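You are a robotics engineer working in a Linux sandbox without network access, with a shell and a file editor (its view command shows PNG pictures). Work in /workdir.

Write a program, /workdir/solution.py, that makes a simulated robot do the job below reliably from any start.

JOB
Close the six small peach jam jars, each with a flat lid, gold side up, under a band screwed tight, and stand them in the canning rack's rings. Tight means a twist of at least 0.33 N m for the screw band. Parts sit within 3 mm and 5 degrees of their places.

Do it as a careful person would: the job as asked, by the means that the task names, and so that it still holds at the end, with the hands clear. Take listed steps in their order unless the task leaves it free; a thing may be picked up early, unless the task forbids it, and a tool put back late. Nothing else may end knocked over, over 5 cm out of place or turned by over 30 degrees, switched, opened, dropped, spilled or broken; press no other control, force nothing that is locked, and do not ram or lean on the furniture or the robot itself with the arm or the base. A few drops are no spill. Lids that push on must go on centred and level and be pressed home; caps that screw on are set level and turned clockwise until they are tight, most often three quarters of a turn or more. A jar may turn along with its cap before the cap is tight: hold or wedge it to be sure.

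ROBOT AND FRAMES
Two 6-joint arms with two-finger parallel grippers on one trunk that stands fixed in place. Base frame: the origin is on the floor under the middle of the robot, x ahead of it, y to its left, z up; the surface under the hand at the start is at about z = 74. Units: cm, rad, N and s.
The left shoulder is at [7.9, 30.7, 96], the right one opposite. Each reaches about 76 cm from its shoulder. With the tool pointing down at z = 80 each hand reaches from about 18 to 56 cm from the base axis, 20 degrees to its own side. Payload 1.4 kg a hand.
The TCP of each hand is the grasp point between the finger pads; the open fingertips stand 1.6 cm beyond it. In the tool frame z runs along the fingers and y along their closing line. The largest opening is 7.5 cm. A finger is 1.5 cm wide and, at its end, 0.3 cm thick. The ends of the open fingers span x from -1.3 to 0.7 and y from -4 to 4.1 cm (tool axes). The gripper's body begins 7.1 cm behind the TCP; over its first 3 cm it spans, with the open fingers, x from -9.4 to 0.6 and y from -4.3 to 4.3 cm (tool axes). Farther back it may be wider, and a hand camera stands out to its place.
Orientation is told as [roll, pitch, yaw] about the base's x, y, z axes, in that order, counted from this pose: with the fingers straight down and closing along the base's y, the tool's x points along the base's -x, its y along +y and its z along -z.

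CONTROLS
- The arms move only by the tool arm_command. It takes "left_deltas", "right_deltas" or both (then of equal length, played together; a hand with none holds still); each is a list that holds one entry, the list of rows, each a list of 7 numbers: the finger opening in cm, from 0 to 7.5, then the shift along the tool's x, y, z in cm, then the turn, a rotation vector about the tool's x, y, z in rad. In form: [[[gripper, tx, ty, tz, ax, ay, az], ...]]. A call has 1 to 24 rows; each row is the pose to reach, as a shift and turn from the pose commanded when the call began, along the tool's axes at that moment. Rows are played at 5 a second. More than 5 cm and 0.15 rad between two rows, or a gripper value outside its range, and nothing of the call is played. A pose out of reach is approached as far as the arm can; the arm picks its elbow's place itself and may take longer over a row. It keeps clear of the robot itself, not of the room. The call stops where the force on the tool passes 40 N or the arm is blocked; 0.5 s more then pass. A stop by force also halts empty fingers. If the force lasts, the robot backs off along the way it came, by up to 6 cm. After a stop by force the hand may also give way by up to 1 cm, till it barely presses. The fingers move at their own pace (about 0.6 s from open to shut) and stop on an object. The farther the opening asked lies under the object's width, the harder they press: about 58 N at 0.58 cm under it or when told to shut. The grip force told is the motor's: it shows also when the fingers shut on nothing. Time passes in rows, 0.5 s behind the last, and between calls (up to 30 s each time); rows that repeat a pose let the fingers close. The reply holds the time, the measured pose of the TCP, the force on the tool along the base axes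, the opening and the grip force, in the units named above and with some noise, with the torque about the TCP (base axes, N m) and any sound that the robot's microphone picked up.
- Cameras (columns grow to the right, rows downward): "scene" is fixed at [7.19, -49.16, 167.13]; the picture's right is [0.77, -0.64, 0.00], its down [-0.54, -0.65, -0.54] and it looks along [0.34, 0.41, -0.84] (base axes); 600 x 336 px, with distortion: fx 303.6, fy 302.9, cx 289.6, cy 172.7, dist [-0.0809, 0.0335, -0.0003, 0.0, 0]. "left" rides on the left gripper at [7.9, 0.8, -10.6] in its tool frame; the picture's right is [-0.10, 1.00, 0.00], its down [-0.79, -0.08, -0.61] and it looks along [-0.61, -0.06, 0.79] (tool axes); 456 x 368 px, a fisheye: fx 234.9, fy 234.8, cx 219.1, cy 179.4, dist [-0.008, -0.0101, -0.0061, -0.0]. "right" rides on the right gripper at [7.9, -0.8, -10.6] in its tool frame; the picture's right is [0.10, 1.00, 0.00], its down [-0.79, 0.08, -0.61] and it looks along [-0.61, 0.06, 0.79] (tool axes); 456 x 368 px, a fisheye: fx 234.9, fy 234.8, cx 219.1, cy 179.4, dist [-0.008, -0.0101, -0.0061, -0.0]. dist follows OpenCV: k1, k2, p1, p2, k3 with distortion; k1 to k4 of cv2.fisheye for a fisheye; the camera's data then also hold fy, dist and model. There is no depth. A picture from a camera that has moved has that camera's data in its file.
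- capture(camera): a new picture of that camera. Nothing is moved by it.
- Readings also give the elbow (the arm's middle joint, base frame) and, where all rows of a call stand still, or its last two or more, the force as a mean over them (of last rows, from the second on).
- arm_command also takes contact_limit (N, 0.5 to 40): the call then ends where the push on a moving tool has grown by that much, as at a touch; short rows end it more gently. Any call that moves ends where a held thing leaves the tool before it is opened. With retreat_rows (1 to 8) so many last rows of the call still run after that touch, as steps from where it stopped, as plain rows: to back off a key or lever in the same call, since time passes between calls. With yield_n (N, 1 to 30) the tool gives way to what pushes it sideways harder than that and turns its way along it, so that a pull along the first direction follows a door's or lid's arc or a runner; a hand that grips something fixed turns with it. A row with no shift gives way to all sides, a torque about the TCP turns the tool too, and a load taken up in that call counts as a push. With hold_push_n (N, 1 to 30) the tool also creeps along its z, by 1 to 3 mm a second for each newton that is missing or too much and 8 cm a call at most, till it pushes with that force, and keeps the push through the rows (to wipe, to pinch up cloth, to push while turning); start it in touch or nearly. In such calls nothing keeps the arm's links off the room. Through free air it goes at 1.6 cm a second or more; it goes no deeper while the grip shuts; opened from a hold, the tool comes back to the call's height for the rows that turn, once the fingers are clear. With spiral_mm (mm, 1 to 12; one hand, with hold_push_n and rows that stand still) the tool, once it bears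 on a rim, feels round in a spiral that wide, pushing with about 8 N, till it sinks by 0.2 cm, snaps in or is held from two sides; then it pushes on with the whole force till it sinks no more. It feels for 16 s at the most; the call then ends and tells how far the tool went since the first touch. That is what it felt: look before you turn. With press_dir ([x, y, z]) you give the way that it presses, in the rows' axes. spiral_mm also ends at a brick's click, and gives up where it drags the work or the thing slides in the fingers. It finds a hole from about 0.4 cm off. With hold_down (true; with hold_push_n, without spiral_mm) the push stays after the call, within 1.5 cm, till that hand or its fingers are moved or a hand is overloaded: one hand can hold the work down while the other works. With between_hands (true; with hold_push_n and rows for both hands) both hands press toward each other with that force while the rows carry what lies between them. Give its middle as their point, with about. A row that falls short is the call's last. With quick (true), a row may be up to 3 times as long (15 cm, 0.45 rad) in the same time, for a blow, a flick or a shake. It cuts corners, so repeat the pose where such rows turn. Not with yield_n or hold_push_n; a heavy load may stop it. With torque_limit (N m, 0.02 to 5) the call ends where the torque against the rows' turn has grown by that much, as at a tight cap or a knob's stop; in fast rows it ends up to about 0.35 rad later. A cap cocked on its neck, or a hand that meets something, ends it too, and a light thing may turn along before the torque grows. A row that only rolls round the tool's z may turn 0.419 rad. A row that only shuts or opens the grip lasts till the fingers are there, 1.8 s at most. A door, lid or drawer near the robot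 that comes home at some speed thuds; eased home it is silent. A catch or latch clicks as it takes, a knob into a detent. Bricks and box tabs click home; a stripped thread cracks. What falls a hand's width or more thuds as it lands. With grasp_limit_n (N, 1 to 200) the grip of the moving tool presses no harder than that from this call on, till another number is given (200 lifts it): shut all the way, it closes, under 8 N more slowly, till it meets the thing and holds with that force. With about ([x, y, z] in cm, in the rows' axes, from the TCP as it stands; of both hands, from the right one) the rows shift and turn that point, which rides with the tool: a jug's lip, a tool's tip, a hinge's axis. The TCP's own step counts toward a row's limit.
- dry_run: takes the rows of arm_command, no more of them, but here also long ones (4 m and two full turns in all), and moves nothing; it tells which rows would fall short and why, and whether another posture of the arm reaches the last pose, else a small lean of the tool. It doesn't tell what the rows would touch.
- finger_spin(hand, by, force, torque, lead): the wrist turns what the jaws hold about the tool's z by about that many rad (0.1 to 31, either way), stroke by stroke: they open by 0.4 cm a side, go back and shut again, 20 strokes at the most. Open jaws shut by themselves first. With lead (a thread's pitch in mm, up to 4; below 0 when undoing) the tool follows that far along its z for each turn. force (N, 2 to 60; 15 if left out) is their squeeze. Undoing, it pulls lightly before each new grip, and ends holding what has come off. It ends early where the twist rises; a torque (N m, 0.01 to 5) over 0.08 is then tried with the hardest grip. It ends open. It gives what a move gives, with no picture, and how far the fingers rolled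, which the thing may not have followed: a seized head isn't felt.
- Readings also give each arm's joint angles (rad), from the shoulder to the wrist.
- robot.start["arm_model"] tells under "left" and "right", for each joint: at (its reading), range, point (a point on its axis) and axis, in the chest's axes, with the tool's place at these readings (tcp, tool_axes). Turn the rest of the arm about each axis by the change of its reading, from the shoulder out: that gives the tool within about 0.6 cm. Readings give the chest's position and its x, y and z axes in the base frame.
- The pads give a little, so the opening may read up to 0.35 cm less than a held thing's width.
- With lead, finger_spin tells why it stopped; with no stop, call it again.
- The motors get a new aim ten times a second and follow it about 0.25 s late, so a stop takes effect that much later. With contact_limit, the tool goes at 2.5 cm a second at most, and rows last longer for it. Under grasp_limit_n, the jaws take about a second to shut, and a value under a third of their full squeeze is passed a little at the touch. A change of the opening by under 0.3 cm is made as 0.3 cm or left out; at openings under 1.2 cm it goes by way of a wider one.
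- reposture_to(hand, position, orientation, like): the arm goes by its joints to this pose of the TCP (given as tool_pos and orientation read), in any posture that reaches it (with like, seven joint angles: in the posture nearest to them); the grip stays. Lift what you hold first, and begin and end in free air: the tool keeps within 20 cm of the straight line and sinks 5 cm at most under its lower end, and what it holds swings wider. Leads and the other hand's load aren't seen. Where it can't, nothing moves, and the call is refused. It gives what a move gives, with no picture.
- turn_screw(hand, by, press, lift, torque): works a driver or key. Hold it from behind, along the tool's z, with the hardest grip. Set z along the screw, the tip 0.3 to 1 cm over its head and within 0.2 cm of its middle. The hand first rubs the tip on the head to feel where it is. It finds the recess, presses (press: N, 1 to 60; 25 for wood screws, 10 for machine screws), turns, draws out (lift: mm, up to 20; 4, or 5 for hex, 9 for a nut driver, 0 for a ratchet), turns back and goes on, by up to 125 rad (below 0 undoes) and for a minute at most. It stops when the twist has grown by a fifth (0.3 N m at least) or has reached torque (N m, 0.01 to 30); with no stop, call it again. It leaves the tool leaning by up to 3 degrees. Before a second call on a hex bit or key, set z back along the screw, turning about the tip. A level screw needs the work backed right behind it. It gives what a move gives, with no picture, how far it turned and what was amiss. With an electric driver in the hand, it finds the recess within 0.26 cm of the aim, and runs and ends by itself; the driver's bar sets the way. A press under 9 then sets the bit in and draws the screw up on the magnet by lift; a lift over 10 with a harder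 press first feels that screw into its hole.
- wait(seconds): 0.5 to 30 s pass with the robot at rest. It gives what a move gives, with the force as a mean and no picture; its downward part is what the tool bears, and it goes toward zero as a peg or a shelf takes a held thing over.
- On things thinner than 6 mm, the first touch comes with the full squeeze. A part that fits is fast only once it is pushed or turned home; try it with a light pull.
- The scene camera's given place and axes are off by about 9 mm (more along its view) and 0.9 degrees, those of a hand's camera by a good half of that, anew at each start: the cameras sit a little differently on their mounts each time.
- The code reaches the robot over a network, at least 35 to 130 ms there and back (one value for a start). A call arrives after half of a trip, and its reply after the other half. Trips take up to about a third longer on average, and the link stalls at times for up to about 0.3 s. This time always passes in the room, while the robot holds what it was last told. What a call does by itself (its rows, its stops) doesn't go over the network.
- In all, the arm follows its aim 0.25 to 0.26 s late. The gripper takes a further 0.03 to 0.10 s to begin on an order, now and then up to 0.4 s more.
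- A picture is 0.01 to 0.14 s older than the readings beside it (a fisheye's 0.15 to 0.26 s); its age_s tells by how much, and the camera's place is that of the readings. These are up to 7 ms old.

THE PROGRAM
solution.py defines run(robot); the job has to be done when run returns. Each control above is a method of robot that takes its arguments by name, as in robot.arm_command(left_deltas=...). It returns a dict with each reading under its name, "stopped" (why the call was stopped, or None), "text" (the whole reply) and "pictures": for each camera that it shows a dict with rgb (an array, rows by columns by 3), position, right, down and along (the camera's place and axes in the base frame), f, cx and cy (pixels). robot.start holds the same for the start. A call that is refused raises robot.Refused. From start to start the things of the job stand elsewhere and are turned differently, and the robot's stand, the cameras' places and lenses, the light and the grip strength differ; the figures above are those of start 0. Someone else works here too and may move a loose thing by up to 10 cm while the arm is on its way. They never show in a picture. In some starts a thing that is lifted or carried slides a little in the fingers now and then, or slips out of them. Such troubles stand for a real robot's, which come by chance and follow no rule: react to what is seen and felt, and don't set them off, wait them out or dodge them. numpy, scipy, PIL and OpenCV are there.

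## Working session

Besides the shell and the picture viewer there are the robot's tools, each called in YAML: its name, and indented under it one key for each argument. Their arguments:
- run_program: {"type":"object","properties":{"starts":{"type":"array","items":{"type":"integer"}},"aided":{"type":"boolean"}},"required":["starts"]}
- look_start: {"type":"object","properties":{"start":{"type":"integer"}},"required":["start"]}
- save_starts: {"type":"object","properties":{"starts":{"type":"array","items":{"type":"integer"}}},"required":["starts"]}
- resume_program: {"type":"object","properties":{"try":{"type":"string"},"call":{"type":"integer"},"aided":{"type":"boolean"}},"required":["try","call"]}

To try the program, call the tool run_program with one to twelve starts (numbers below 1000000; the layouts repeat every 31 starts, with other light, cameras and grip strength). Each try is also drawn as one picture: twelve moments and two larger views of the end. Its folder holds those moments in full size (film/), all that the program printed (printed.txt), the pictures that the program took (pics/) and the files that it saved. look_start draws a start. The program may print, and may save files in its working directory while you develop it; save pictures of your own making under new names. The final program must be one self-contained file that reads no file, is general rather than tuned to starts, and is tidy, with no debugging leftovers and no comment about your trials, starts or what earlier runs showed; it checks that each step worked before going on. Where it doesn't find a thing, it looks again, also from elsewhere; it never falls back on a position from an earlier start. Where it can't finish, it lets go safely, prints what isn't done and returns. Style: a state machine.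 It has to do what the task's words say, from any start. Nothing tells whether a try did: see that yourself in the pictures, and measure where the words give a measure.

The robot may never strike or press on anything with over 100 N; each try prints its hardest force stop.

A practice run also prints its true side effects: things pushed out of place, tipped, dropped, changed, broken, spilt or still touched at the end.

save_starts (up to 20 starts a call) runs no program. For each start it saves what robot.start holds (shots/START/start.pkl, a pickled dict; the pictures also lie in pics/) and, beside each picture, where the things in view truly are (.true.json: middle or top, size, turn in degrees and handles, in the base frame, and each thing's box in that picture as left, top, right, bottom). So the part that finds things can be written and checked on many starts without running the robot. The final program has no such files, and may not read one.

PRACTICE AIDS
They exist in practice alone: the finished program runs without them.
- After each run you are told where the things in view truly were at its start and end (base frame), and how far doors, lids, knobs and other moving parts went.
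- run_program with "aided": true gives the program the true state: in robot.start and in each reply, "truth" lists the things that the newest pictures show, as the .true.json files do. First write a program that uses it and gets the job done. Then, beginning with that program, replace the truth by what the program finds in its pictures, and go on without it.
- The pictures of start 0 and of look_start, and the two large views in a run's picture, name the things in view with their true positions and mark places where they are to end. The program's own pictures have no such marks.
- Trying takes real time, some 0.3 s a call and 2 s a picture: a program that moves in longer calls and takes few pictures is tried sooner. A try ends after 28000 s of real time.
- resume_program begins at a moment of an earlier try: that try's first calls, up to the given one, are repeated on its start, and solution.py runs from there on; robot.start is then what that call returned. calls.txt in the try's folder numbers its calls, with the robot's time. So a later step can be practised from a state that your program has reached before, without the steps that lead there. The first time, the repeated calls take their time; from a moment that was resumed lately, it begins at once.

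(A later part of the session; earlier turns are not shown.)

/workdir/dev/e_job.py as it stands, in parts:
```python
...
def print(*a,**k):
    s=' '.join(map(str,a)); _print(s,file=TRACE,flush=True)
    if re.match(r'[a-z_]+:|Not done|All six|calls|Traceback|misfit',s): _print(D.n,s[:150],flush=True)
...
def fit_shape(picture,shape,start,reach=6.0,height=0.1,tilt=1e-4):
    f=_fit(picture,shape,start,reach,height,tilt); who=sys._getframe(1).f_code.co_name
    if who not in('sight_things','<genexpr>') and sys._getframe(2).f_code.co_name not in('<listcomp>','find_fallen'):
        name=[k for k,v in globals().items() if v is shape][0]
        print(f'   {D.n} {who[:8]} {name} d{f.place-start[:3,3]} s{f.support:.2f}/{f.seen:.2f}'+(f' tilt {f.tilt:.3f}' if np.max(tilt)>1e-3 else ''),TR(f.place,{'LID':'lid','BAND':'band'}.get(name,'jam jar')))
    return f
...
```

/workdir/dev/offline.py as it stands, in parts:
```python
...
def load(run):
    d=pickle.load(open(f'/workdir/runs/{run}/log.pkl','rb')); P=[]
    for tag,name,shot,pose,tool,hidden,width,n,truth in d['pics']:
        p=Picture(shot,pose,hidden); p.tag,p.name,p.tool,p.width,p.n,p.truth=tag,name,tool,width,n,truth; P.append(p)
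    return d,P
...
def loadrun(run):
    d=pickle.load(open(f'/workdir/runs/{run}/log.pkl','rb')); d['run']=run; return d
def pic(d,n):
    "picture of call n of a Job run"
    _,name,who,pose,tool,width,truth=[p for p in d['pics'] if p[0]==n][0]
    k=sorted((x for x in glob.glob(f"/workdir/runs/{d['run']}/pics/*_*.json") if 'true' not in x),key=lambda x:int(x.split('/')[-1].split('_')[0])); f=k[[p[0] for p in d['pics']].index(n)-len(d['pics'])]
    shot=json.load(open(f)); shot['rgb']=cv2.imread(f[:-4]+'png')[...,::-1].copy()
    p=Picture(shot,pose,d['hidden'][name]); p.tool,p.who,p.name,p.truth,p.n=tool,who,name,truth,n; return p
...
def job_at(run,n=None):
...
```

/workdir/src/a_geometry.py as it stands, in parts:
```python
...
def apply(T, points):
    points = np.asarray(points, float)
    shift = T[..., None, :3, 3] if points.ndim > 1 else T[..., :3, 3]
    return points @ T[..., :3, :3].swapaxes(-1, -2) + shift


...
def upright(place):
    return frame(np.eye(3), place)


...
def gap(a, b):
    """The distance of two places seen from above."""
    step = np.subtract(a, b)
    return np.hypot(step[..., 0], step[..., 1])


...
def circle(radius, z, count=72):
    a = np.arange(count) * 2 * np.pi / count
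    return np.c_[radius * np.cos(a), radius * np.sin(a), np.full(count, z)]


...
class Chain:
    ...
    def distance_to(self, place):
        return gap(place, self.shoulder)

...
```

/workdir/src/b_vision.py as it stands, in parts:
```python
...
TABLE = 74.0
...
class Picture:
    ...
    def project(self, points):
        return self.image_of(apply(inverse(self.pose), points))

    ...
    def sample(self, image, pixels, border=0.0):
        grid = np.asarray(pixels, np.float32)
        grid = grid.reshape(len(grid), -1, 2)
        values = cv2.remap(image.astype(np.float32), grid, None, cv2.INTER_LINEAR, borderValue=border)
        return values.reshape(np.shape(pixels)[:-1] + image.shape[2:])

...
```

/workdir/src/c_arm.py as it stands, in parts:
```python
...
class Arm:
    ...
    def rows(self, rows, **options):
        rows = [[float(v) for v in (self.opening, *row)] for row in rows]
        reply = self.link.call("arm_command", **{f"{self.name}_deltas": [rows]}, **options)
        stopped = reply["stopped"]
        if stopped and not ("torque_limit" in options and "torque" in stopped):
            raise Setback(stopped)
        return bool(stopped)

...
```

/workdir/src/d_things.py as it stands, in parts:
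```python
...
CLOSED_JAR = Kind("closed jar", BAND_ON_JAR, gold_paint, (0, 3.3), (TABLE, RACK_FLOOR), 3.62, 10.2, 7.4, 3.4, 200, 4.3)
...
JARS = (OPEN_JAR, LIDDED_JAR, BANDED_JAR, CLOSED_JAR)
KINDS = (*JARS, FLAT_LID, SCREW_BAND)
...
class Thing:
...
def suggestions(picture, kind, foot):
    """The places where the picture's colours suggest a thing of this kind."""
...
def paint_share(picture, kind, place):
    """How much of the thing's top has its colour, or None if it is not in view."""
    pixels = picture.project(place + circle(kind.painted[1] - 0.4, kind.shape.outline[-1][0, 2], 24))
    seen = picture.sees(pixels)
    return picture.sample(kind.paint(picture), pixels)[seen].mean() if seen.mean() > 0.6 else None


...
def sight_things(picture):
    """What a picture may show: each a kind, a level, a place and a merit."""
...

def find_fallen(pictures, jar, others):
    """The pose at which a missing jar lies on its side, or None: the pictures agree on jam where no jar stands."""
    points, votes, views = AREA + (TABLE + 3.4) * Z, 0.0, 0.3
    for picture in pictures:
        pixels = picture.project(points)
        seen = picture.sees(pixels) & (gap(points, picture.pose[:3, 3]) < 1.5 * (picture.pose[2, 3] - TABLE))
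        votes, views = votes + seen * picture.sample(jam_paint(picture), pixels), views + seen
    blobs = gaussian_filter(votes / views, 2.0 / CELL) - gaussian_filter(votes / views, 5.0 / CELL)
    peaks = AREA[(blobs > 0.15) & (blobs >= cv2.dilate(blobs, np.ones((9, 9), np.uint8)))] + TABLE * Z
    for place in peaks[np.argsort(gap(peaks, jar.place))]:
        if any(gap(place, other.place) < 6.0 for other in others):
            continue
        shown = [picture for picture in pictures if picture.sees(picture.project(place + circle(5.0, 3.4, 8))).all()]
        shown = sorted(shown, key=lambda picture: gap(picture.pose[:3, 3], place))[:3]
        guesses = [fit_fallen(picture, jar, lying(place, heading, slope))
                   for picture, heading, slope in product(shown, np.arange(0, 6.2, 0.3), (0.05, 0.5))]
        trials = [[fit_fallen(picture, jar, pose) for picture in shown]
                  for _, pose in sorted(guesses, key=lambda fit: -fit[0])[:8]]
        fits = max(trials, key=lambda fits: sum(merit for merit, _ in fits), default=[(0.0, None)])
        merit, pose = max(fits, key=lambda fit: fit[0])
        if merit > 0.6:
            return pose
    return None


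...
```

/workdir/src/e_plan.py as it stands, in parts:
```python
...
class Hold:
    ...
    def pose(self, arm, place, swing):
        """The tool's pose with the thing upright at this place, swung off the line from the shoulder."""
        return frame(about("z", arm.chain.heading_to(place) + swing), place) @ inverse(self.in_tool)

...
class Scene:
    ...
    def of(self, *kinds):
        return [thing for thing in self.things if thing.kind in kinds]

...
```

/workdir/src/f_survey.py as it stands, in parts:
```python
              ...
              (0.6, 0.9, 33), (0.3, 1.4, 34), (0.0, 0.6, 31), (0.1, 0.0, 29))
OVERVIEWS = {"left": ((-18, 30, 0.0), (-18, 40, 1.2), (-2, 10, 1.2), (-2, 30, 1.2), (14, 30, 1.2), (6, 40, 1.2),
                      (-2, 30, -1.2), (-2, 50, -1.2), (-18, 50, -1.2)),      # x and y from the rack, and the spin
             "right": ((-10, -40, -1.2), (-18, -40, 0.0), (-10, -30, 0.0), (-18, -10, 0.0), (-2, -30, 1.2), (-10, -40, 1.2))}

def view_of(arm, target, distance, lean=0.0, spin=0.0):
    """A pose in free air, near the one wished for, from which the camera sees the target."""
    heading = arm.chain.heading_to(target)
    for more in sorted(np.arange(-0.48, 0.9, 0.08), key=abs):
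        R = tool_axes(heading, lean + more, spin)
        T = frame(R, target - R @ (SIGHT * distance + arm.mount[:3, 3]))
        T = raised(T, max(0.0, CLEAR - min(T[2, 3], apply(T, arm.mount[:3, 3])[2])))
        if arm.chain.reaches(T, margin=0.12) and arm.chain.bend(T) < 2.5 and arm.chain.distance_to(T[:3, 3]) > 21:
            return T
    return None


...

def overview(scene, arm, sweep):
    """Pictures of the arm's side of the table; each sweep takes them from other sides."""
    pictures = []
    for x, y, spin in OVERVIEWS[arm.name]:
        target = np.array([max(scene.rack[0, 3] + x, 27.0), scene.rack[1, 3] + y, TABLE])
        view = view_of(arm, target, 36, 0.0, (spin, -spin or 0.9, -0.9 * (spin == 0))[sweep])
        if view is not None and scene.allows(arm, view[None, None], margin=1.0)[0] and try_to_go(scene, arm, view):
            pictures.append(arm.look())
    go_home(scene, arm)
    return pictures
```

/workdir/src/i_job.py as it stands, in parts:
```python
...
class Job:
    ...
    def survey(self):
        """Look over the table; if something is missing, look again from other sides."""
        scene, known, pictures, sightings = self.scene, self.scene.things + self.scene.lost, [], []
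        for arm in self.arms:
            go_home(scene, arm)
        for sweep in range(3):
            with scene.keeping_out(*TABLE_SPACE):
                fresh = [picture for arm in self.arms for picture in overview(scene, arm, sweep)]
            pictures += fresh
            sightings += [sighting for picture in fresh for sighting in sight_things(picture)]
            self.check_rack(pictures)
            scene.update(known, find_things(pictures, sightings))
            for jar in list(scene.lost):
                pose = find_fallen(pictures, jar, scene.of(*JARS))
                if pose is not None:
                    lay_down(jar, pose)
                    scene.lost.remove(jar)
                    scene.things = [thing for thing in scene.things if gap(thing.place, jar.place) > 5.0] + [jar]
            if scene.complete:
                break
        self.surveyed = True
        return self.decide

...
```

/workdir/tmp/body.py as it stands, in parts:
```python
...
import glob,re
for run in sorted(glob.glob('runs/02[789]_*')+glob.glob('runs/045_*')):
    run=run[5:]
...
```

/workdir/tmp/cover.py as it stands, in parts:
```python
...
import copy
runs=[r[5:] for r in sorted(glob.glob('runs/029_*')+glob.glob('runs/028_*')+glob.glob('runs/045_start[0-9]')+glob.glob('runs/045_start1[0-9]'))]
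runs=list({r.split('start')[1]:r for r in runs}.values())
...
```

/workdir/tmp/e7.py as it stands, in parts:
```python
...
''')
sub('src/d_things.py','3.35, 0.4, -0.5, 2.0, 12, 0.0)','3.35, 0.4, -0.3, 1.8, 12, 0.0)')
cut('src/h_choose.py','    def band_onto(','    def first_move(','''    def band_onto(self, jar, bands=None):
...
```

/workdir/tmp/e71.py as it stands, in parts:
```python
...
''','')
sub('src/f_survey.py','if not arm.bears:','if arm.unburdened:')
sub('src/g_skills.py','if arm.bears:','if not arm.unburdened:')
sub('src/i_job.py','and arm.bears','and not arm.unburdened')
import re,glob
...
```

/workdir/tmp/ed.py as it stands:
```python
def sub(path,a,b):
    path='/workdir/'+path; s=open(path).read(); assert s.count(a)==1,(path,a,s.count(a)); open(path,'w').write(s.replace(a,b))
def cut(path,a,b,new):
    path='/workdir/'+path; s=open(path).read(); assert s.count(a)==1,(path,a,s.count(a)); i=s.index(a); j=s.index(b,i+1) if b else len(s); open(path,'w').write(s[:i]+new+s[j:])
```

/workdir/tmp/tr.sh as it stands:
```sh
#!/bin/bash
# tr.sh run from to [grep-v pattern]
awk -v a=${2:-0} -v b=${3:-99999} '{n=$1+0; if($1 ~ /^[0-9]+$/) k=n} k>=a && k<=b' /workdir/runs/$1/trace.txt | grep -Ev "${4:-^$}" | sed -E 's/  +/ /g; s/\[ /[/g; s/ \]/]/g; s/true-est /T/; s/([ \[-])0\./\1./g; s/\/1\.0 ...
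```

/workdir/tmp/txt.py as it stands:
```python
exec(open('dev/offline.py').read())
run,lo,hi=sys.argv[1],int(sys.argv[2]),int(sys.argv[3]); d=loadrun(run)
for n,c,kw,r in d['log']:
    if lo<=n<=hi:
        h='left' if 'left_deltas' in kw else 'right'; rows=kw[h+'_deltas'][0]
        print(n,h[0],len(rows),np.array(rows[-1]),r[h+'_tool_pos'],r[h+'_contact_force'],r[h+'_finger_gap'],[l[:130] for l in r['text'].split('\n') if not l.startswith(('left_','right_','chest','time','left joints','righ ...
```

```bash
cd /workdir; cat > tmp/p.py <<'EOF'
from ed import *
cut('src/f_survey.py', 'OVERVIEWS = {', '\n\ndef view_of', '''OVERVIEWS = {"left": ((-18, 30, 0.0), (-18, 40, 1.2), (6, -6, 0.0), (-2, 10, 1.2), (-2, 30, 1.2), (14, 30, 1.2),
                      (6, 40, 1.2), (-2, 30, -1.2), (-2, 50, -1.2), (-18, 50, -1.2)),   # x and y from the rack, spin
             "right": ((-10, -40, -1.2), (-18, -40, 0.0), (-10, -30, 0.0), (-18, -10, 0.0), (0, -12, 1.2),
                       (-2, -30, 1.2), (-10, -40, 1.2))}
''')
cut('src/f_survey.py', 'def overview(scene', '        view = view_of(arm, target, 36, 0.0, (spin', '''def overview(scene, arm, sweep):
    """Pictures of the arm's side of the table, and of where missing jars were; each sweep takes them from other sides."""
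    targets = [(np.array([max(scene.rack[0, 3] + x, 27.0), scene.rack[1, 3] + y, TABLE]), spin)
               for x, y, spin in OVERVIEWS[arm.name]]
    targets += [(jar.place + 4.0 * Z, 0.0) for jar in scene.lost if arm.chain.distance_to(jar.place) < 62]
    pictures = []
    for target, spin in targets:
''')
sub('src/i_job.py', "            for jar in list(scene.lost):\n", "            for jar in list(scene.lost) if sweep else ():\n")
sub('src/d_things.py', """        merit, pose = max(fits, key=lambda fit: fit[0])
        if merit > 0.6:
            return pose
""", """        merit, pose = max(fits, key=lambda fit: fit[0])
        if merit > 0.6 and not stands_near(shown, jar.kind, place):
            return pose
""")
sub('src/d_things.py', "def find_fallen(pictures", '''def stands_near(pictures, kind, place):
    fits = (fit_shape(picture, kind.shape, upright(place), reach=14.0, height=0.4) for picture in pictures)
    return any(fit.support > 0.7 and fit.seen > 0.6 for fit in fits)


def find_fallen(pictures''')
EOF
cat tmp/ed.py; cd tmp && python3 p.py; cd ..; sed -n 1,16p src/f_survey.py; tail -18 src/f_survey.py; cat > tmp/t.py <<'EOF'
exec(open('dev/offline.py').read())
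def SN(pictures,kind,place):
    fits=[fit_shape(p,kind.shape,upright(place),reach=14.0,height=0.4) for p in pictures]
    print('   stands?',place,[(round(f.support,2),round(f.seen,2),f.place-place) for f in fits]); return False
stands_near=SN
for run,a,b in (('045_start19',1258,1291),('045_start19',1086,1118),('045_start12',528,560),('045_start12',743,775),('045_start12',780,812)):
    J=job_at(run,b); d=J.d; P=[pic(d,p[0]) for p in d['pics'] if a<p[0]<=b and p[2]=='overview']
    for j in J.scene.things:
        if j.fallen is not None:
            print(run,a,j.place); jj=Thing(j.kind,j.place); find_fallen(P,jj,[o for o in J.scene.of(*JARS) if o is not j])
EOF
python3 tmp/t.py
```

```text
def sub(path,a,b):
    path='/workdir/'+path; s=open(path).read(); assert s.count(a)==1,(path,a,s.count(a)); open(path,'w').write(s.replace(a,b))
def cut(path,a,b,new):
    path='/workdir/'+path; s=open(path).read(); assert s.count(a)==1,(path,a,s.count(a)); i=s.index(a); j=s.index(b,i+1) if b else len(s); open(path,'w').write(s[:i]+new+s[j:])
# ---------------------------------------------------------------- moving about and looking round

CLEAR = TABLE + 17.0                        # the hand is above everything from this height on
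RACK_GUESSES = ((45, 8), (38, 8), (52, 8), (45, 22), (45, -6))
RACK_VIEWS = ((0.15, -0.7, 36), (0.3, -1.4, 32), (0.7, -0.6, 37), (0.8, 0.1, 35),      # lean, spin, distance
              (0.6, 0.9, 33), (0.3, 1.4, 34), (0.0, 0.6, 31), (0.1, 0.0, 29))
OVERVIEWS = {"left": ((-18, 30, 0.0), (-18, 40, 1.2), (6, -6, 0.0), (-2, 10, 1.2), (-2, 30, 1.2), (14, 30, 1.2),
                      (6, 40, 1.2), (-2, 30, -1.2), (-2, 50, -1.2), (-18, 50, -1.2)),   # x and y from the rack, spin
             "right": ((-10, -40, -1.2), (-18, -40, 0.0), (-10, -30, 0.0), (-18, -10, 0.0), (0, -12, 1.2),
                       (-2, -30, 1.2), (-10, -40, 1.2))}


def view_of(arm, target, distance, lean=0.0, spin=0.0):
    """A pose in free air, near the one wished for, from which the camera sees the target."""
    heading = arm.chain.heading_to(target)
    for more in sorted(np.arange(-0.48, 0.9, 0.08), key=abs):
        go_home(scene, arm)
    return max(reaches)


def overview(scene, arm, sweep):
    """Pictures of the arm's side of the table, and of where missing jars were; each sweep takes them from other sides."""
    targets = [(np.array([max(scene.rack[0, 3] + x, 27.0), scene.rack[1, 3] + y, TABLE]), spin)
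               for x, y, spin in OVERVIEWS[arm.name]]
    targets += [(jar.place + 4.0 * Z, 0.0) for jar in scene.lost if arm.chain.distance_to(jar.place) < 62]
    pictures = []
    for target, spin in targets:
        view = view_of(arm, target, 36, 0.0, (spin, -spin or 0.9, -0.9 * (spin == 0))[sweep])
        if view is not None and scene.allows(arm, view[None, None], margin=1.0)[0] and try_to_go(scene, arm, view):
            pictures.append(arm.look())
    go_home(scene, arm)
    return pictures


045_start19 1258 [54.06 -6.07 74.  ]
   stands? [53.2 -7.6 74. ] [(np.float64(0.22), np.float64(0.52), array([-2.01,  1.54,  0.  ])), (np.float64(0.76), np.float64(0.43), array([0.18, 1.33, 0.13]))]
045_start19 1258 [43.46 -7.66 74.  ]
   stands? [44.  -7.2 74. ] [(np.float64(0.52), np.float64(0.53), array([ 1.44,  2.45, -0.02])), (np.float64(0.66), np.float64(1.0), array([-0.28, -0.19, -0.16])), (np.float64(0.72), np.float64(1.0), array([-0.28, -0.11, -0.18]))]
045_start19 1086 [53.13 -5.99 74.  ]
   stands? [53.2 -7.6 74. ] [(np.float64(0.18), np.float64(0.52), array([-1.75,  1.44, -0.01])), (np.float64(0.71), np.float64(0.43), array([0.19, 1.37, 0.09]))]
045_start19 1086 [44.57 -6.79 74.  ]
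   stands? [43.6 -7.2 74. ] [(np.float64(0.39), np.float64(0.52), array([1.9 , 2.37, 0.02])), (np.float64(0.61), np.float64(1.0), array([ 0.22, -0.28, -0.2 ])), (np.float64(0.64), np.float64(1.0), array([ 0.15, -0.12, -0.16]))]
045_start12 528 [ 54.81 -12.83  74.  ]
   stands? [ 53.2 -10.   74. ] [(np.float64(0.88), np.float64(0.72), array([0.2 , 0.49, 0.26])), (np.float64(0.73), np.float64(0.47), array([ 0.29, -0.62, -0.02])), (0.0, np.float64(0.09), array([-4.82,  0.26, -0.2 ]))]
045_start12 528 [33.75 -0.56 74.  ]
   stands? [34.8 -1.6 74. ] [(np.float64(0.25), np.float64(1.0), array([0.28, 0.35, 0.  ])), (np.float64(0.23), np.float64(1.0), array([-0.06,  0.48,  0.05])), (np.float64(0.29), np.float64(1.0), array([ 0.12,  4.05, -0.01]))]
045_start12 743 [ 53.18 -11.4   74.  ]
   stands? [ 52.8 -10.   74. ] [(np.float64(0.71), np.float64(0.71), array([0.33, 0.45, 0.23])), (np.float64(0.6), np.float64(0.5), array([ 0.32, -0.6 ,  0.01])), (np.float64(0.78), np.float64(1.0), array([ 0.41, -1.06, -0.24]))]
045_start12 743 [28.6  -2.23 74.  ]
   stands? [29.6 -2.  74. ] [(np.float64(0.31), np.float64(1.0), array([-1.4 , -1.18, -0.15])), (np.float64(0.6), np.float64(0.55), array([-0.84,  0.53,  0.  ])), (np.float64(0.17), np.float64(1.0), array([-1.33,  2.  ,  0.01]))]
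045_start12 780 [53.   -9.64 74.  ]
   stands? [ 52.8 -10.   74. ] [(np.float64(0.8), np.float64(0.73), array([0.39, 0.49, 0.14])), (np.float64(0.63), np.float64(0.52), array([ 0.27, -0.81,  0.02]))]
045_start12 780 [28.59 -2.28 74.  ]
   stands? [29.6 -2.  74. ] [(np.float64(0.21), np.float64(1.0), array([-1.2 , -1.64,  0.01])), (np.float64(0.58), np.float64(0.53), array([-0.79,  0.47,  0.03])), (np.float64(0.2), np.float64(1.0), array([-1.55,  1.79,  0.05]))]
```

```bash
cd /workdir; tmp/tr.sh 045_start40 150 250 | cut -c1-170; python3 tmp/txt.py 045_start40 180 186 | cut -c1-400; tmp/tr.sh 045_start40 250 2000 | grep -E "^[0-9]+ [A-Z]|\{|^[a-z_]+:" | cut -c1-140 | grep -v "CHECK_IN\|CENTRE_IN"
```

```text
 150 locate BAND d[.15 -.12 .08] s0.87 
 153 last_loo BAND d[-.01 -.07 .06] s0.87 
 159 grasp [33.73 -31.93 74.15] F[.4 -.5 1.7] M[.05 .03 .03] w7.22
 160 lift [33.76 -31.94 76.42] F[-.4 .3 .2] M[-.02 . .05] w7.22
 161 check_ho BAND d[. .02 .05] s0.90/0.93 
 164 locate LID_ON_JAR d[-.16 -.01 -.05] s0.88 T[.25 -.27 .05]
 164 check_ho BAND d[.02 .02 .01] s0.83/0.92 T[1.66 6.58 -18.06]
 166 hover_over [34.02 -8.41 84.31] F[-.7 .3 .7] M[-.02 .01 -.06] w7.22
 169 TOUCH seat_band [-.03 -.03 -.57] F[-1.9 1.7 6.9] M[-.21 .08 -.06] w7.22
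 170 press_down 82.75 [33.94 -8.51 82.75] F[-.8 1.2 9.8] M[-.05 .09 .01] w7.22
 176 locate LID_ON_JAR d[-.64 -.29 .09] s0.84 T[-.2 -.49 -.09]
 176 check_ho BAND d[.07 -.04 .33] s0.79/0.89 T[1.82 6.77 -17.99]
 178 hover_over [33.44 -8.72 84.43] F[-1.4 -.1 -.6] M[.01 .01 -.03] w7.22
 181 TOUCH seat_band [.01 -.06 -.5] F[-.1 .8 5.9] M[-.19 .22 -.04] w7.22
 182 press_down 83.54 [32.84 -9.31 83.54] F[-1.5 -.4 12.1] M[-.29 .29 -.01] w7.22
182 START_THREAD 
 [183] stopped: stopped in row 15 (right hand): the force on the tool passed its limit at 40 N (the readings are from after the stop); the commanded p
start_thread: stopped in row 15 (right hand): the force on the tool passed its limit at 40 N (the readings are from after the stop); the commanded pos
183 RECOVER 
 184 release [32.59 -11.83 74.16] F[.9 . -1.9] M[-.04 .03 -.03] w7.22
189 SURVEY 
 {'open jar': 5, 'jar with a loose band': 1, 'lid': 5, 'band': 5} ledge 14.7
221 REGRIP_BAND 
 224 locate LOOSE_ON_JAR d[-.2 .04 -.01] s0.84 T[.39 -.29 .01]
 226 last_loo LOOSE_ON_JAR d[.12 -.12 .12] s0.86 T[.27 -.17 -.11]
 230 grasp [32.73 -11.94 74.11] F[-.4 .5 2.8] M[-.05 .06 -.02] w7.2
 231 press_down 73.96 [32.43 -11.88 73.96] F[-.3 .6 8.7] M[-.12 .05 -.05] w7.2
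231 START_THREAD 
 234 turn_band [30.87 -12.28 73.97] F[-.3 -.4 1.6] M[.03 -.12 -.02] w7.2
 236 lift [31.12 -12.37 76.21] F[1.1 .5 -4.9] M[.01 -.02 .03] w7.2
236 SCREW_TIGHT 
 243 jam [.05 .02 .] T[.45 .1 -.3] t1
 248 grip_jar_body F[-.3 .5 .5] M[.01 .07 .01] w6.28
180 r 4 [0.   0.01 0.01 0.33 0.   0.   0.  ] [34.91, -7.76, 85.92] [-0.1, 0.4, 3.1] 7.22 
181 r 4 [ 0.   -0.03  0.1   0.5   0.   -0.   -0.  ] [34.91, -7.76, 85.9] [-0.1, 0.8, 5.9] 7.22 
182 r 3 [ 0.   -0.89  1.84  1.77 -0.07 -0.05  0.  ] [34.25, -8.36, 85.51] [-1.5, -0.4, 12.1] 7.22 
183 r 24 [ 0.    0.41  0.75  0.64  0.1  -0.01  2.85] [33.51, -10.33, 84.98] [0.9, 0.0, -1.9] 7.22 ['stops so far: 1, the hardest at 40 N', 'stopped in row 15 (right hand): the force on the tool passed its limit at 40 N (the readings are from after the stop); the command']
185 r 2 [7.5 0.  0.  0.  0.  0.  0. ] [33.58, -10.33, 84.96] [2.1, 0.5, -0.3] 7.5 ['stops so far: 1, the hardest at 40 N']
186 r 4 [ 7.5  0.   0.   0.  -0.   0.  -0. ] [33.58, -10.33, 84.96] [0.8, -0.2, -1.2] 7.5 ['stops so far: 1, the hardest at 40 N']
287 STAND_IN_RACK left closed jar [30.71 -12.5 74.11] lean .45 .0 > [53.53 19.16 74.55] .0
388 SHIFT left open jar [46.39 33.29 74.] lean .75 .0 > [28.99 -27.69 74.] .0
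413 PUT_LID right lid [45.52 -23.37 75.8] lean .00 .0 > [28.96 -28.12 83.65] .0
441 PUT_BAND right band [26.17 -13.71 74.] lean .00 .0 > [29.68 -27.93 83.28] 1.9
put_band: the band is not where it was
447 RECOVER 
450 SURVEY 
 {'open jar': 4, 'jar with a lid': 1, 'closed jar': 1, 'lid': 4, 'band': 5} ledge 14.7
482 PUT_BAND right band [31.31 1.22 74.] lean .00 .0 > [29.53 -28.1 83.3] 1.9
505 START_THREAD 
510 SCREW_TIGHT 
565 STAND_IN_RACK left closed jar [27.68 -27.4 74.16] lean .75 .0 > [53.5 9.51 74.55] -.25
stand_in_rack: stopped in row 7 (left hand): the arm was blocked; the commanded pose is now the measured one
579 RECOVER 
586 SURVEY 
 {'open jar': 4, 'closed jar': 1, 'lid': 4, 'band': 4} ledge 14.7
682 SHIFT left open jar [41.76 43.36 74.] lean .30 .0 > [25.99 .31 74.] .0
shift: the open jar has moved
687 RECOVER 
691 SURVEY 
 {'open jar': 4, 'closed jar': 1, 'lid': 4, 'band': 4} ledge 14.7
787 SHIFT left open jar [42.87 38.48 74.] lean .30 .0 > [25.99 .31 74.] -.25
811 PUT_LID right lid [45.75 -13.27 75.8] lean .00 .0 > [25.91 .34 83.65] .0
836 PUT_BAND right band [23.62 -13.98 74.] lean .00 .5 > [26. .78 83.4] 1.9
884 START_THREAD 
889 SCREW_TIGHT 
926 STAND_IN_RACK left closed jar [24.19 -.72 74.01] lean .45 .0 > [53.5 9.51 74.55] -.25
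993 SHIFT left open jar [55.23 45.52 74.] lean .45 .0 > [25.99 -7.69 74.] .0
1019 PUT_LID right lid [55.34 -33.68 75.8] lean .30 .0 > [25.89 -7.81 83.65] .0
1043 SHIFT left band [31.33 28.56 74.] lean .00 .0 > [26.99 7.31 74.] .25
1066 PUT_BAND right band [26.97 7.41 74.] lean .00 .0 > [26.06 -7.39 83.28] 1.9
1096 START_THREAD 
1101 SCREW_TIGHT 
1136 STAND_IN_RACK left closed jar [24.02 -8.16 73.98] lean .60 .0 > [53.47 -.14 74.55] .0
1243 SHIFT left open jar [44.28 54.48 74.] lean .30 .0 > [25.99 -7.69 74.] .0
1269 PUT_LID right lid [55.52 -23.64 75.8] lean .30 .0 > [25.94 -7.71 83.65] .0
1295 SHIFT left band [26.83 38.34 74.] lean .00 .0 > [26.99 7.31 74.] .25
1317 PUT_BAND right band [27.11 7.11 74.] lean .00 .0 > [26.11 -7.25 83.27] 1.9
1343 START_THREAD 
1348 SCREW_TIGHT 
1383 STAND_IN_RACK left closed jar [24.15 -8.03 73.97] lean .30 .0 > [43.93 19.19 74.55] .0
1446 SHIFT left open jar [69.13 58.28 74.] lean 1.20 .0 > [25.99 -7.69 74.] -.25
1475 PUT_LID right lid [55.75 -13.58 75.8] lean .45 .0 > [25.91 -7.85 83.65] .0
1505 SHIFT left band [30.5 49.91 74.] lean .00 .0 > [26.99 6.31 74.] .25
1531 PUT_BAND right band [27.02 6.25 74.] lean .00 .0 > [25.96 -7.53 83.27] 1.9
1559 START_THREAD 
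1566 SCREW_TIGHT 
1600 STAND_IN_RACK left closed jar [25.53 -7.96 73.97] lean .30 .0 > [43.9 9.54 74.55] .0
1681 SURVEY 
 {'closed jar': 5} ledge 14.7
1778 FINISH 
1778 GIVE_UP 
```

```bash
cd /workdir; cat > tmp/t.py <<'EOF'
exec(open('dev/offline.py').read())
J=job_at('045_start40',1681); d=J.d
ns=[p[0] for p in d['pics'] if 1681<p[0]<=1778]; P=[pic(d,n) for n in ns]
place=apply(d['M'],[28.3,-25.6,74]); print(place); ims=[]
for p in P:
    s=paint_share(p,CLOSED_JAR,place)
    if s is None: continue
    f=fit_shape(p,CLOSED_JAR.shape,upright(place),reach=5.0,height=0.02)
    sug=[x for x in suggestions(p,CLOSED_JAR,TABLE) if gap(x,place)<3]
    px=p.project(place+circle(2.9,10.1,24))
    print('  ',p.n,p.name,'d %.0f share %.2f'%(gap(p.pose[:3,3],place),s),'fit %.2f/%.2f'%(f.support,f.seen),f.place-place,sug,'col %.2f red %.2f'%(np.median(p.sample(p.colour,px)),np.median(p.sample(p.redness,px))))
    ims.append(p.rgb[...,::-1])
ims=ims[:6]
while len(ims)%3: ims.append(ims[0]*0)
cv2.imwrite('tmp/a.png',np.vstack([np.hstack(ims[i:i+3]) for i in range(0,len(ims),3)]))
EOF
python3 tmp/t.py; sed -n 1,110p src/b_vision.py
```

```text
[ 27.09 -25.49  74.  ]
   1686 left d 80 share 0.01 fit 0.61/1.00 [-0.85  2.68 -0.  ] [] col -0.08 red -0.53
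   1703 right d 16 share 0.46 fit 0.64/1.00 [-0.48  0.29  0.  ] [] col 0.21 red 0.22
   1705 right d 7 share 0.93 fit 0.66/1.00 [-0.23  0.12 -0.  ] [array([ 27.2, -25.6,  74. ])] col 0.44 red 0.33
   1711 right d 17 share 0.69 fit 0.64/0.90 [-0.33  0.05  0.  ] [array([ 27.6, -25.2,  74. ])] col 0.42 red 0.29
   1713 right d 9 share 0.48 fit 0.74/0.88 [-0.43  0.03  0.  ] [] col 0.33 red 0.27
   1716 left d 70 share 0.03 fit 0.60/1.00 [-0.54  1.67 -0.  ] [] col -0.03 red -0.41
   1735 right d 9 share 0.66 fit 0.72/0.76 [-0.46  0.19  0.  ] [] col 0.43 red 0.31
   1737 right d 3 share 0.92 fit 0.76/1.00 [-0.31  0.1  -0.  ] [array([ 26.8, -25.6,  74. ])] col 0.50 red 0.37
   1739 right d 11 share 0.92 fit 0.83/1.00 [-0.39  0.13 -0.  ] [array([ 26.8, -25.2,  74. ])] col 0.46 red 0.34
   1741 right d 24 share 0.41 fit 0.64/1.00 [-0.42  0.25 -0.  ] [array([ 26.8, -24.4,  74. ])] col 0.28 red 0.35
   1743 right d 16 share 0.12 fit 0.71/1.00 [-0.5   0.13 -0.  ] [] col 0.15 red 0.01
   1745 right d 16 share 0.42 fit 0.68/1.00 [-0.42  0.22 -0.  ] [] col 0.23 red 0.21
   1767 right d 6 share 0.80 fit 0.81/0.57 [-0.39  0.17  0.  ] [] col 0.30 red 0.25
   1769 right d 12 share 0.53 fit 0.78/1.00 [-0.31  0.35 -0.  ] [array([ 26.8, -25.6,  74. ])] col 0.43 red 0.38
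   1771 right d 9 share 0.66 fit 0.70/1.00 [-0.49  0.23 -0.  ] [] col 0.37 red 0.24
   1777 right d 5 share 0.73 fit 0.79/0.58 [-0.34  0.08 -0.  ] [] col 0.28 red 0.23
# ---------------------------------------------------------------- the things' shapes

TABLE = 74.0
RACK_FLOOR, PLATE = TABLE + 0.55, TABLE + 0.72      # where the jars stand, and where the rack's holes appear
HOLE_PITCH, HOLE_COUNT = 2.0, np.array([14, 9])


class Shape:
    """A round thing as circles (radius, height over its foot): those of its outline and of its bore."""

    def __init__(self, outline, bore=(), on_jar=False):
        self.outline = [circle(*c) for c in outline]
        self.bore = [circle(*c) for c in bore]
        self.on_jar = on_jar            # the outline's lower side merges with the jam, whose flanks count instead
        radius, bottom = outline[0]
        top = max(z for r, z in outline if r == radius)
        self.wall = (FLANK_RADIUS, FLANK_LEVELS) if on_jar else (radius, np.arange(bottom + 0.15, top, 0.15))


JAR_HEIGHT, JAM_LEVEL, BAND_HEIGHT = 9.8, 9.1, 1.55
LID_SEAT = 9.65         # heights over a jar's foot: of its lid's foot,
THREAD_START = 9.3      # of a band's foot where its thread begins to take,
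THREAD_END = 8.6        # and where it is home
THREAD_PITCH = 0.62
FLANK_RADIUS, FLANK_LEVELS = 2.92, np.arange(2.5, 7.3, 0.4)
JAR = Shape([(2.87, JAM_LEVEL)], on_jar=True)     # the glass hardly shows; the jam's top does
LID_ON_JAR = Shape([(3.35, 9.97), (3.34, 10.14)], on_jar=True)
LID = Shape([(3.35, 0.35), (3.34, 0.52)])
BAND_OUTLINE = np.array([(3.62, 0.1), (3.62, 1.3), (3.48, BAND_HEIGHT)])
BAND = Shape(BAND_OUTLINE, [(2.85, BAND_HEIGHT), (3.55, 0.0)])
BAND_ON_JAR, LOOSE_ON_JAR = (Shape(BAND_OUTLINE + [0, level]) for level in (8.67, 9.15))
OPEN_ON_SIDE = Shape([(FLANK_RADIUS, 0.6), (FLANK_RADIUS, 8.0), (2.7, JAM_LEVEL)])
CLOSED_ON_SIDE = Shape([(FLANK_RADIUS, 0.6), (FLANK_RADIUS, 7.6), *(BAND_OUTLINE + [0, 8.67])])


# ---------------------------------------------------------------- pictures

class Picture:
    """A hand camera's picture, with the camera's true pose in the base frame."""

    def __init__(self, shot, pose=None, hidden=None):
        self.rgb = shot["rgb"]
        self.focal = np.array([shot["f"], shot["fy"]])
        self.centre = np.array([shot["cx"], shot["cy"]])
        self.dist = np.array(shot["dist"])
        U, _, V = np.linalg.svd(np.array([shot["right"], shot["down"], shot["along"]], float).T)
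        self.read_pose = frame(U @ V, shot["position"])
        self.pose = self.read_pose if pose is None else pose
        rows, columns = np.indices(self.rgb.shape[:2])
        self.clear = np.hypot(columns - self.centre[0], rows - self.centre[1]) < 232
        if hidden is not None:
            self.clear &= ~hidden
        self.balance()

    def balance(self):
        """Colours relative to the table's, with their brightness, strength and redness."""
        image = cv2.GaussianBlur(self.rgb.astype(np.float32), (0, 0), 0.5) + 4
        pixels = image[self.clear][::7]
        pixels = pixels[pixels.sum(1) > np.percentile(pixels.sum(1), 45)]
        tint = pixels[:, 2] / pixels[:, 0]
        white = np.median(pixels[tint >= np.percentile(tint, 45)], axis=0)
        self.balanced = (image / white).astype(np.float32)
        red, green, blue = np.moveaxis(self.balanced, 2, 0)
        self.bright = (red + green + blue) / 3
        self.colour = (red - blue) / (red + blue + 0.05)
        self.redness = (red - green) / (np.maximum(red - blue, 0) + 0.08)

    def bend(self, angle):
        return np.polyval([*self.dist[::-1], 1.0], angle * angle)

    def image_of(self, local):
        radius = np.hypot(local[..., 0], local[..., 1]) + 1e-9
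        angle = np.minimum(np.arctan2(radius, local[..., 2]), 1.4)
        return local[..., :2] * (angle * self.bend(angle) / radius)[..., None] * self.focal + self.centre

    def project(self, points):
        return self.image_of(apply(inverse(self.pose), points))

    def on_plane(self, pixels, z):
        """Where the pixels' rays meet the level z; NaN for rays that look too flat."""
        flat = (np.asarray(pixels, float) - self.centre) / self.focal
        radius = np.linalg.norm(flat, axis=-1, keepdims=True) + 1e-9
        angle = radius
        for _ in range(8):
            angle = radius / self.bend(angle)
        rays = np.concatenate([flat / radius * np.sin(angle), np.cos(angle)], axis=-1) @ self.pose[:3, :3].T
        drop = np.where(rays[..., 2:] < -0.25, rays[..., 2:], np.nan)
        return self.pose[:3, 3] + rays * (z - self.pose[2, 3]) / drop

    def sample(self, image, pixels, border=0.0):
        grid = np.asarray(pixels, np.float32)
        grid = grid.reshape(len(grid), -1, 2)
        values = cv2.remap(image.astype(np.float32), grid, None, cv2.INTER_LINEAR, borderValue=border)
        return values.reshape(np.shape(pixels)[:-1] + image.shape[2:])

    def sees(self, pixels):
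        return self.sample(self.clear, pixels) > 0.99


def contour(picture, shape, pose):
    """The points of a thing that make its contour, with the directions that lead off it in the picture."""
    points, normals = [], []
    for circles, side in ((shape.outline, 1), (shape.bore, -1)):
        if not circles:
            continue
        drawn = [picture.project(apply(pose, c)) for c in circles]
        hull = cv2.convexHull(np.vstack(drawn).astype(np.float32))
        for own, pixels in zip(circles, drawn):
            along = np.roll(pixels, -1, axis=0) - np.roll(pixels, 1, axis=0)
            normal = along[:, ::-1] * [1, -1] / (np.linalg.norm(along, axis=1)[:, None] + 1e-9)
```

View /workdir/tmp/a.png

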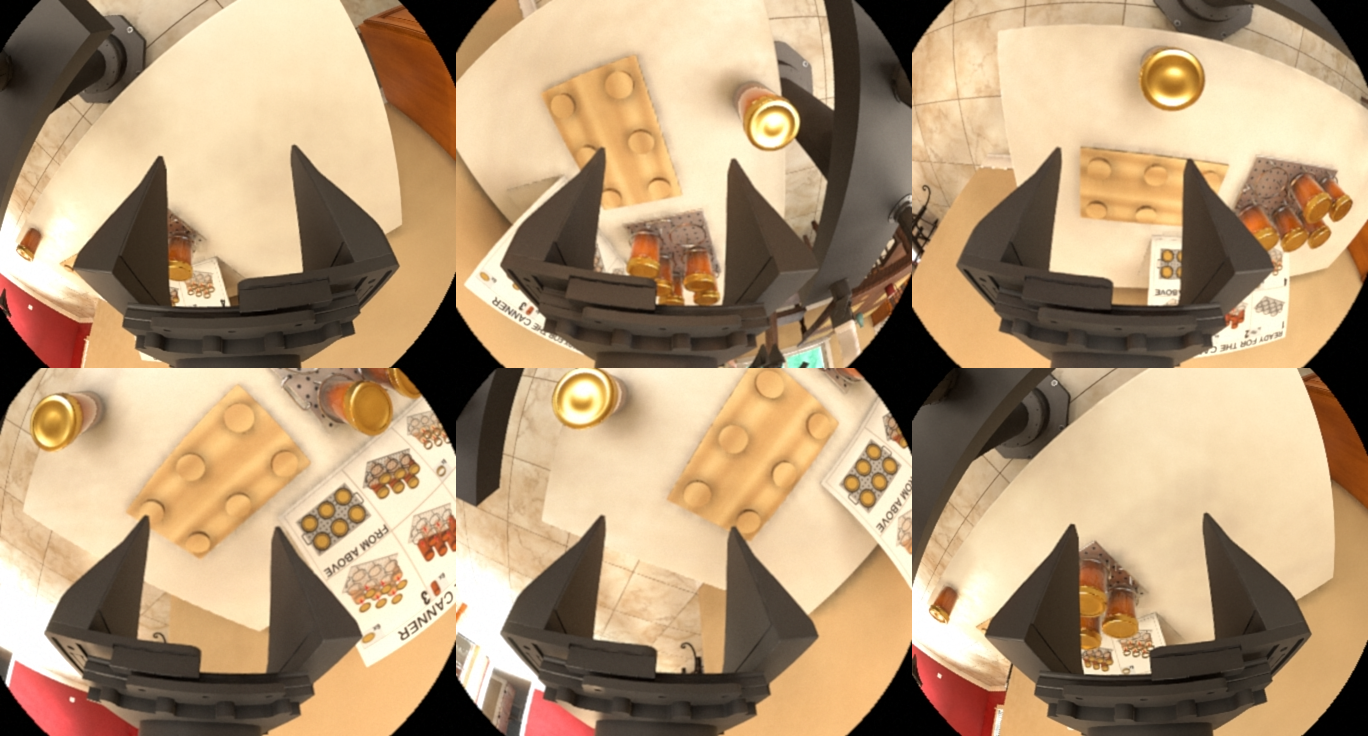

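```bash
cd /workdir; cat > tmp/surv.py <<'EOF'
exec(open('dev/offline.py').read())
import os
from multiprocessing import Pool
def work(run):
    try: d=loadrun(run)
    except Exception: return []
    if d['M'] is None: return []
    ch=sorted(d['chk']); out=[]
    for a,b in zip(ch,ch[1:]+[99999]):
        if d['chk'][a][0]!='survey': continue
        ns=[p[0] for p in d['pics'] if a<p[0]<=b and p[2]=='overview']
        # first sweep only
        names=[p[1] for p in d['pics'] if p[0] in ns]; k=next((i for i in range(1,len(ns)) if names[i]=='left' and names[i-1]=='right'),len(ns))
        try: P=[pic(d,n) for n in ns[:k]]
        except Exception: continue
        S=[(KINDS.index(kk),f,pl,m) for p in P for kk,f,pl,m in sight_things(p)]
        T=[(t['name'],apply(d['M'],t['centre']),t['tilt']) for p in P for t in p.truth or []]
        out.append((run,a,ns[:k],S,T))
    return out
runs=[r[5:] for r in sorted(glob.glob('runs/028_*')+glob.glob('runs/029_*')+glob.glob('runs/045_*'))]
with Pool(2) as p: R=sum(p.map(work,runs),[])
pickle.dump(R,open('tmp/surv.pkl','wb')); print(len(R))
EOF
time OMP_NUM_THREADS=1 python3 tmp/surv.py
cat > tmp/t.py <<'EOF'
exec(open('dev/offline.py').read())
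R=pickle.load(open('tmp/surv.pkl','rb')); rows=[]; last=None
for run,a,ns,S,T in R:
    if last!=run: d=loadrun(run); last=run
    P=[pic(d,n) for n in ns]; S=[(KINDS[k],f,p,m) for k,f,p,m in S]; claims=[]
    for kind, foot, place, _ in S:
        places, merits = zip(*[(p, m) for k, f, p, m in S if k is kind and f == foot and gap(p, place) < 1.2])
        claims.append((sum(merits),len(merits), Thing(kind, np.r_[np.average(places, axis=0, weights=merits)[:2], foot])))
    things=[]
    for merit,n,t in sorted(claims,key=lambda c:-c[0]):
        if merit<0.1 or any(gap(t.place,o.place)<5.5 for o in things): continue
        if t.kind in JARS:
            sh=[paint_share(p,t.kind,t.place) for p in P if gap(p.pose[:3,3],t.place)<42]; sh=np.array([s for s in sh if s is not None])
            J=[c for nm,c,tl in T if 'jam jar' in nm and gap(c,t.place)<1.5 and tl<10]; lid=any('lid' in nm and c[2]>82 and gap(c,t.place)<1.5 for nm,c,tl in T)
            true=bool(J)
            rows.append((true,run,a,t.kind.name,lid,t.place,merit,n,sh))
            if not true or not len(sh) or sh.mean()<0.25: continue
        things.append(t)
pickle.dump(rows,open('tmp/rows.pkl','wb'))
for tr in (True,False):
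    L=[r for r in rows if r[0]==tr]; L.sort(key=lambda r:(r[-1].mean() if len(r[-1]) else 0)*(1 if tr else -1)); print(tr,len(L)); seen=set(); k=0
    for r in L:
        key=(r[1],r[2],r[3],tuple(np.round(r[5][:2]/2)))
        if key in seen: continue
        seen.add(key); k+=1
        if k<=22: print('  ',*r[1:6],'m%.2f'%r[6],r[7],r[8])
EOF
time python3 tmp/t.py
```

```text
118
True 656
   045_start12 528 closed jar True [52.93 -9.74 74.55] m0.12 2 []
   045_start40 691 closed jar True [ 26.7  -25.36  74.  ] m0.23 2 [0.12 0.51 0.51 0.07]
   045_start40 586 closed jar True [ 26.68 -25.41  74.  ] m0.18 2 [0.19 0.49 0.54 0.07]
   045_start40 1681 closed jar True [ 26.82 -25.39  74.  ] m0.15 2 [0.21 0.51 0.54 0.08]
   029_start12 667 closed jar True [ 23.82 -14.03  74.  ] m0.18 2 [0.35]
   029_start9 463 closed jar True [ 26.46 -25.74  74.  ] m0.42 3 [0.19 0.55 0.67 0.12]
   045_start9 406 closed jar True [ 27.07 -25.43  74.  ] m0.37 3 [0.26 0.6  0.71 0.13]
   029_start13 1513 closed jar True [42.25  7.84 74.55] m0.11 1 [0.68 0.19]
   029_start13 1716 closed jar True [42.23  7.84 74.55] m0.15 1 [0.69 0.23]
   029_start13 1015 closed jar True [42.01  7.69 74.55] m0.14 1 [0.69 0.25]
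   029_start10 1371 closed jar True [42.5   3.54 74.  ] m0.11 1 [0.53]
   045_start40 1681 closed jar True [43.72  9.75 74.55] m0.22 2 [0.66 0.63 0.27 0.7 ]
   045_start38 1360 closed jar True [43.58  5.11 74.55] m0.13 3 [0.71 0.43]
   045_start40 450 jar with a lid True [ 29.53 -28.1   74.  ] m0.67 3 [0.25 0.63 0.54 0.74 0.71]
   029_start16 1207 closed jar True [49.02  4.87 74.  ] m0.16 2 [0.6]
   045_start19 1086 closed jar True [53.9   2.48 74.  ] m0.22 2 [1.   0.57 0.29]
   029_start7 1413 closed jar True [34.2  14.69 74.  ] m0.21 2 [0.48 0.58 0.82]
   029_start19 1345 closed jar True [53.84  2.33 74.  ] m0.16 2 [1.   0.58 0.31]
   045_start19 1258 closed jar True [53.88  2.5  74.  ] m0.21 2 [1.   0.61 0.28]
   045_start38 1360 closed jar True [34.09 14.75 74.55] m0.41 3 [0.65 0.6  0.31 0.97]
   029_start10 1371 closed jar True [33.13 14.05 74.  ] m0.35 4 [0.99 0.5  0.5  0.35 0.86]
   045_start13 1292 closed jar True [26.41 16.12 74.  ] m0.20 4 [0.96 0.63 0.58 0.53 0.61 0.5  0.71]
False 2
   028_start7 599 jar with a lid True [ 23.93 -14.8   74.  ] m0.39 2 [0.51 0.74 0.66 0.48]
real	2m54.871s
user	5m20.888s
sys	0m1.309s

real	0m26.231s
user	0m25.658s
sys	0m0.681s
```

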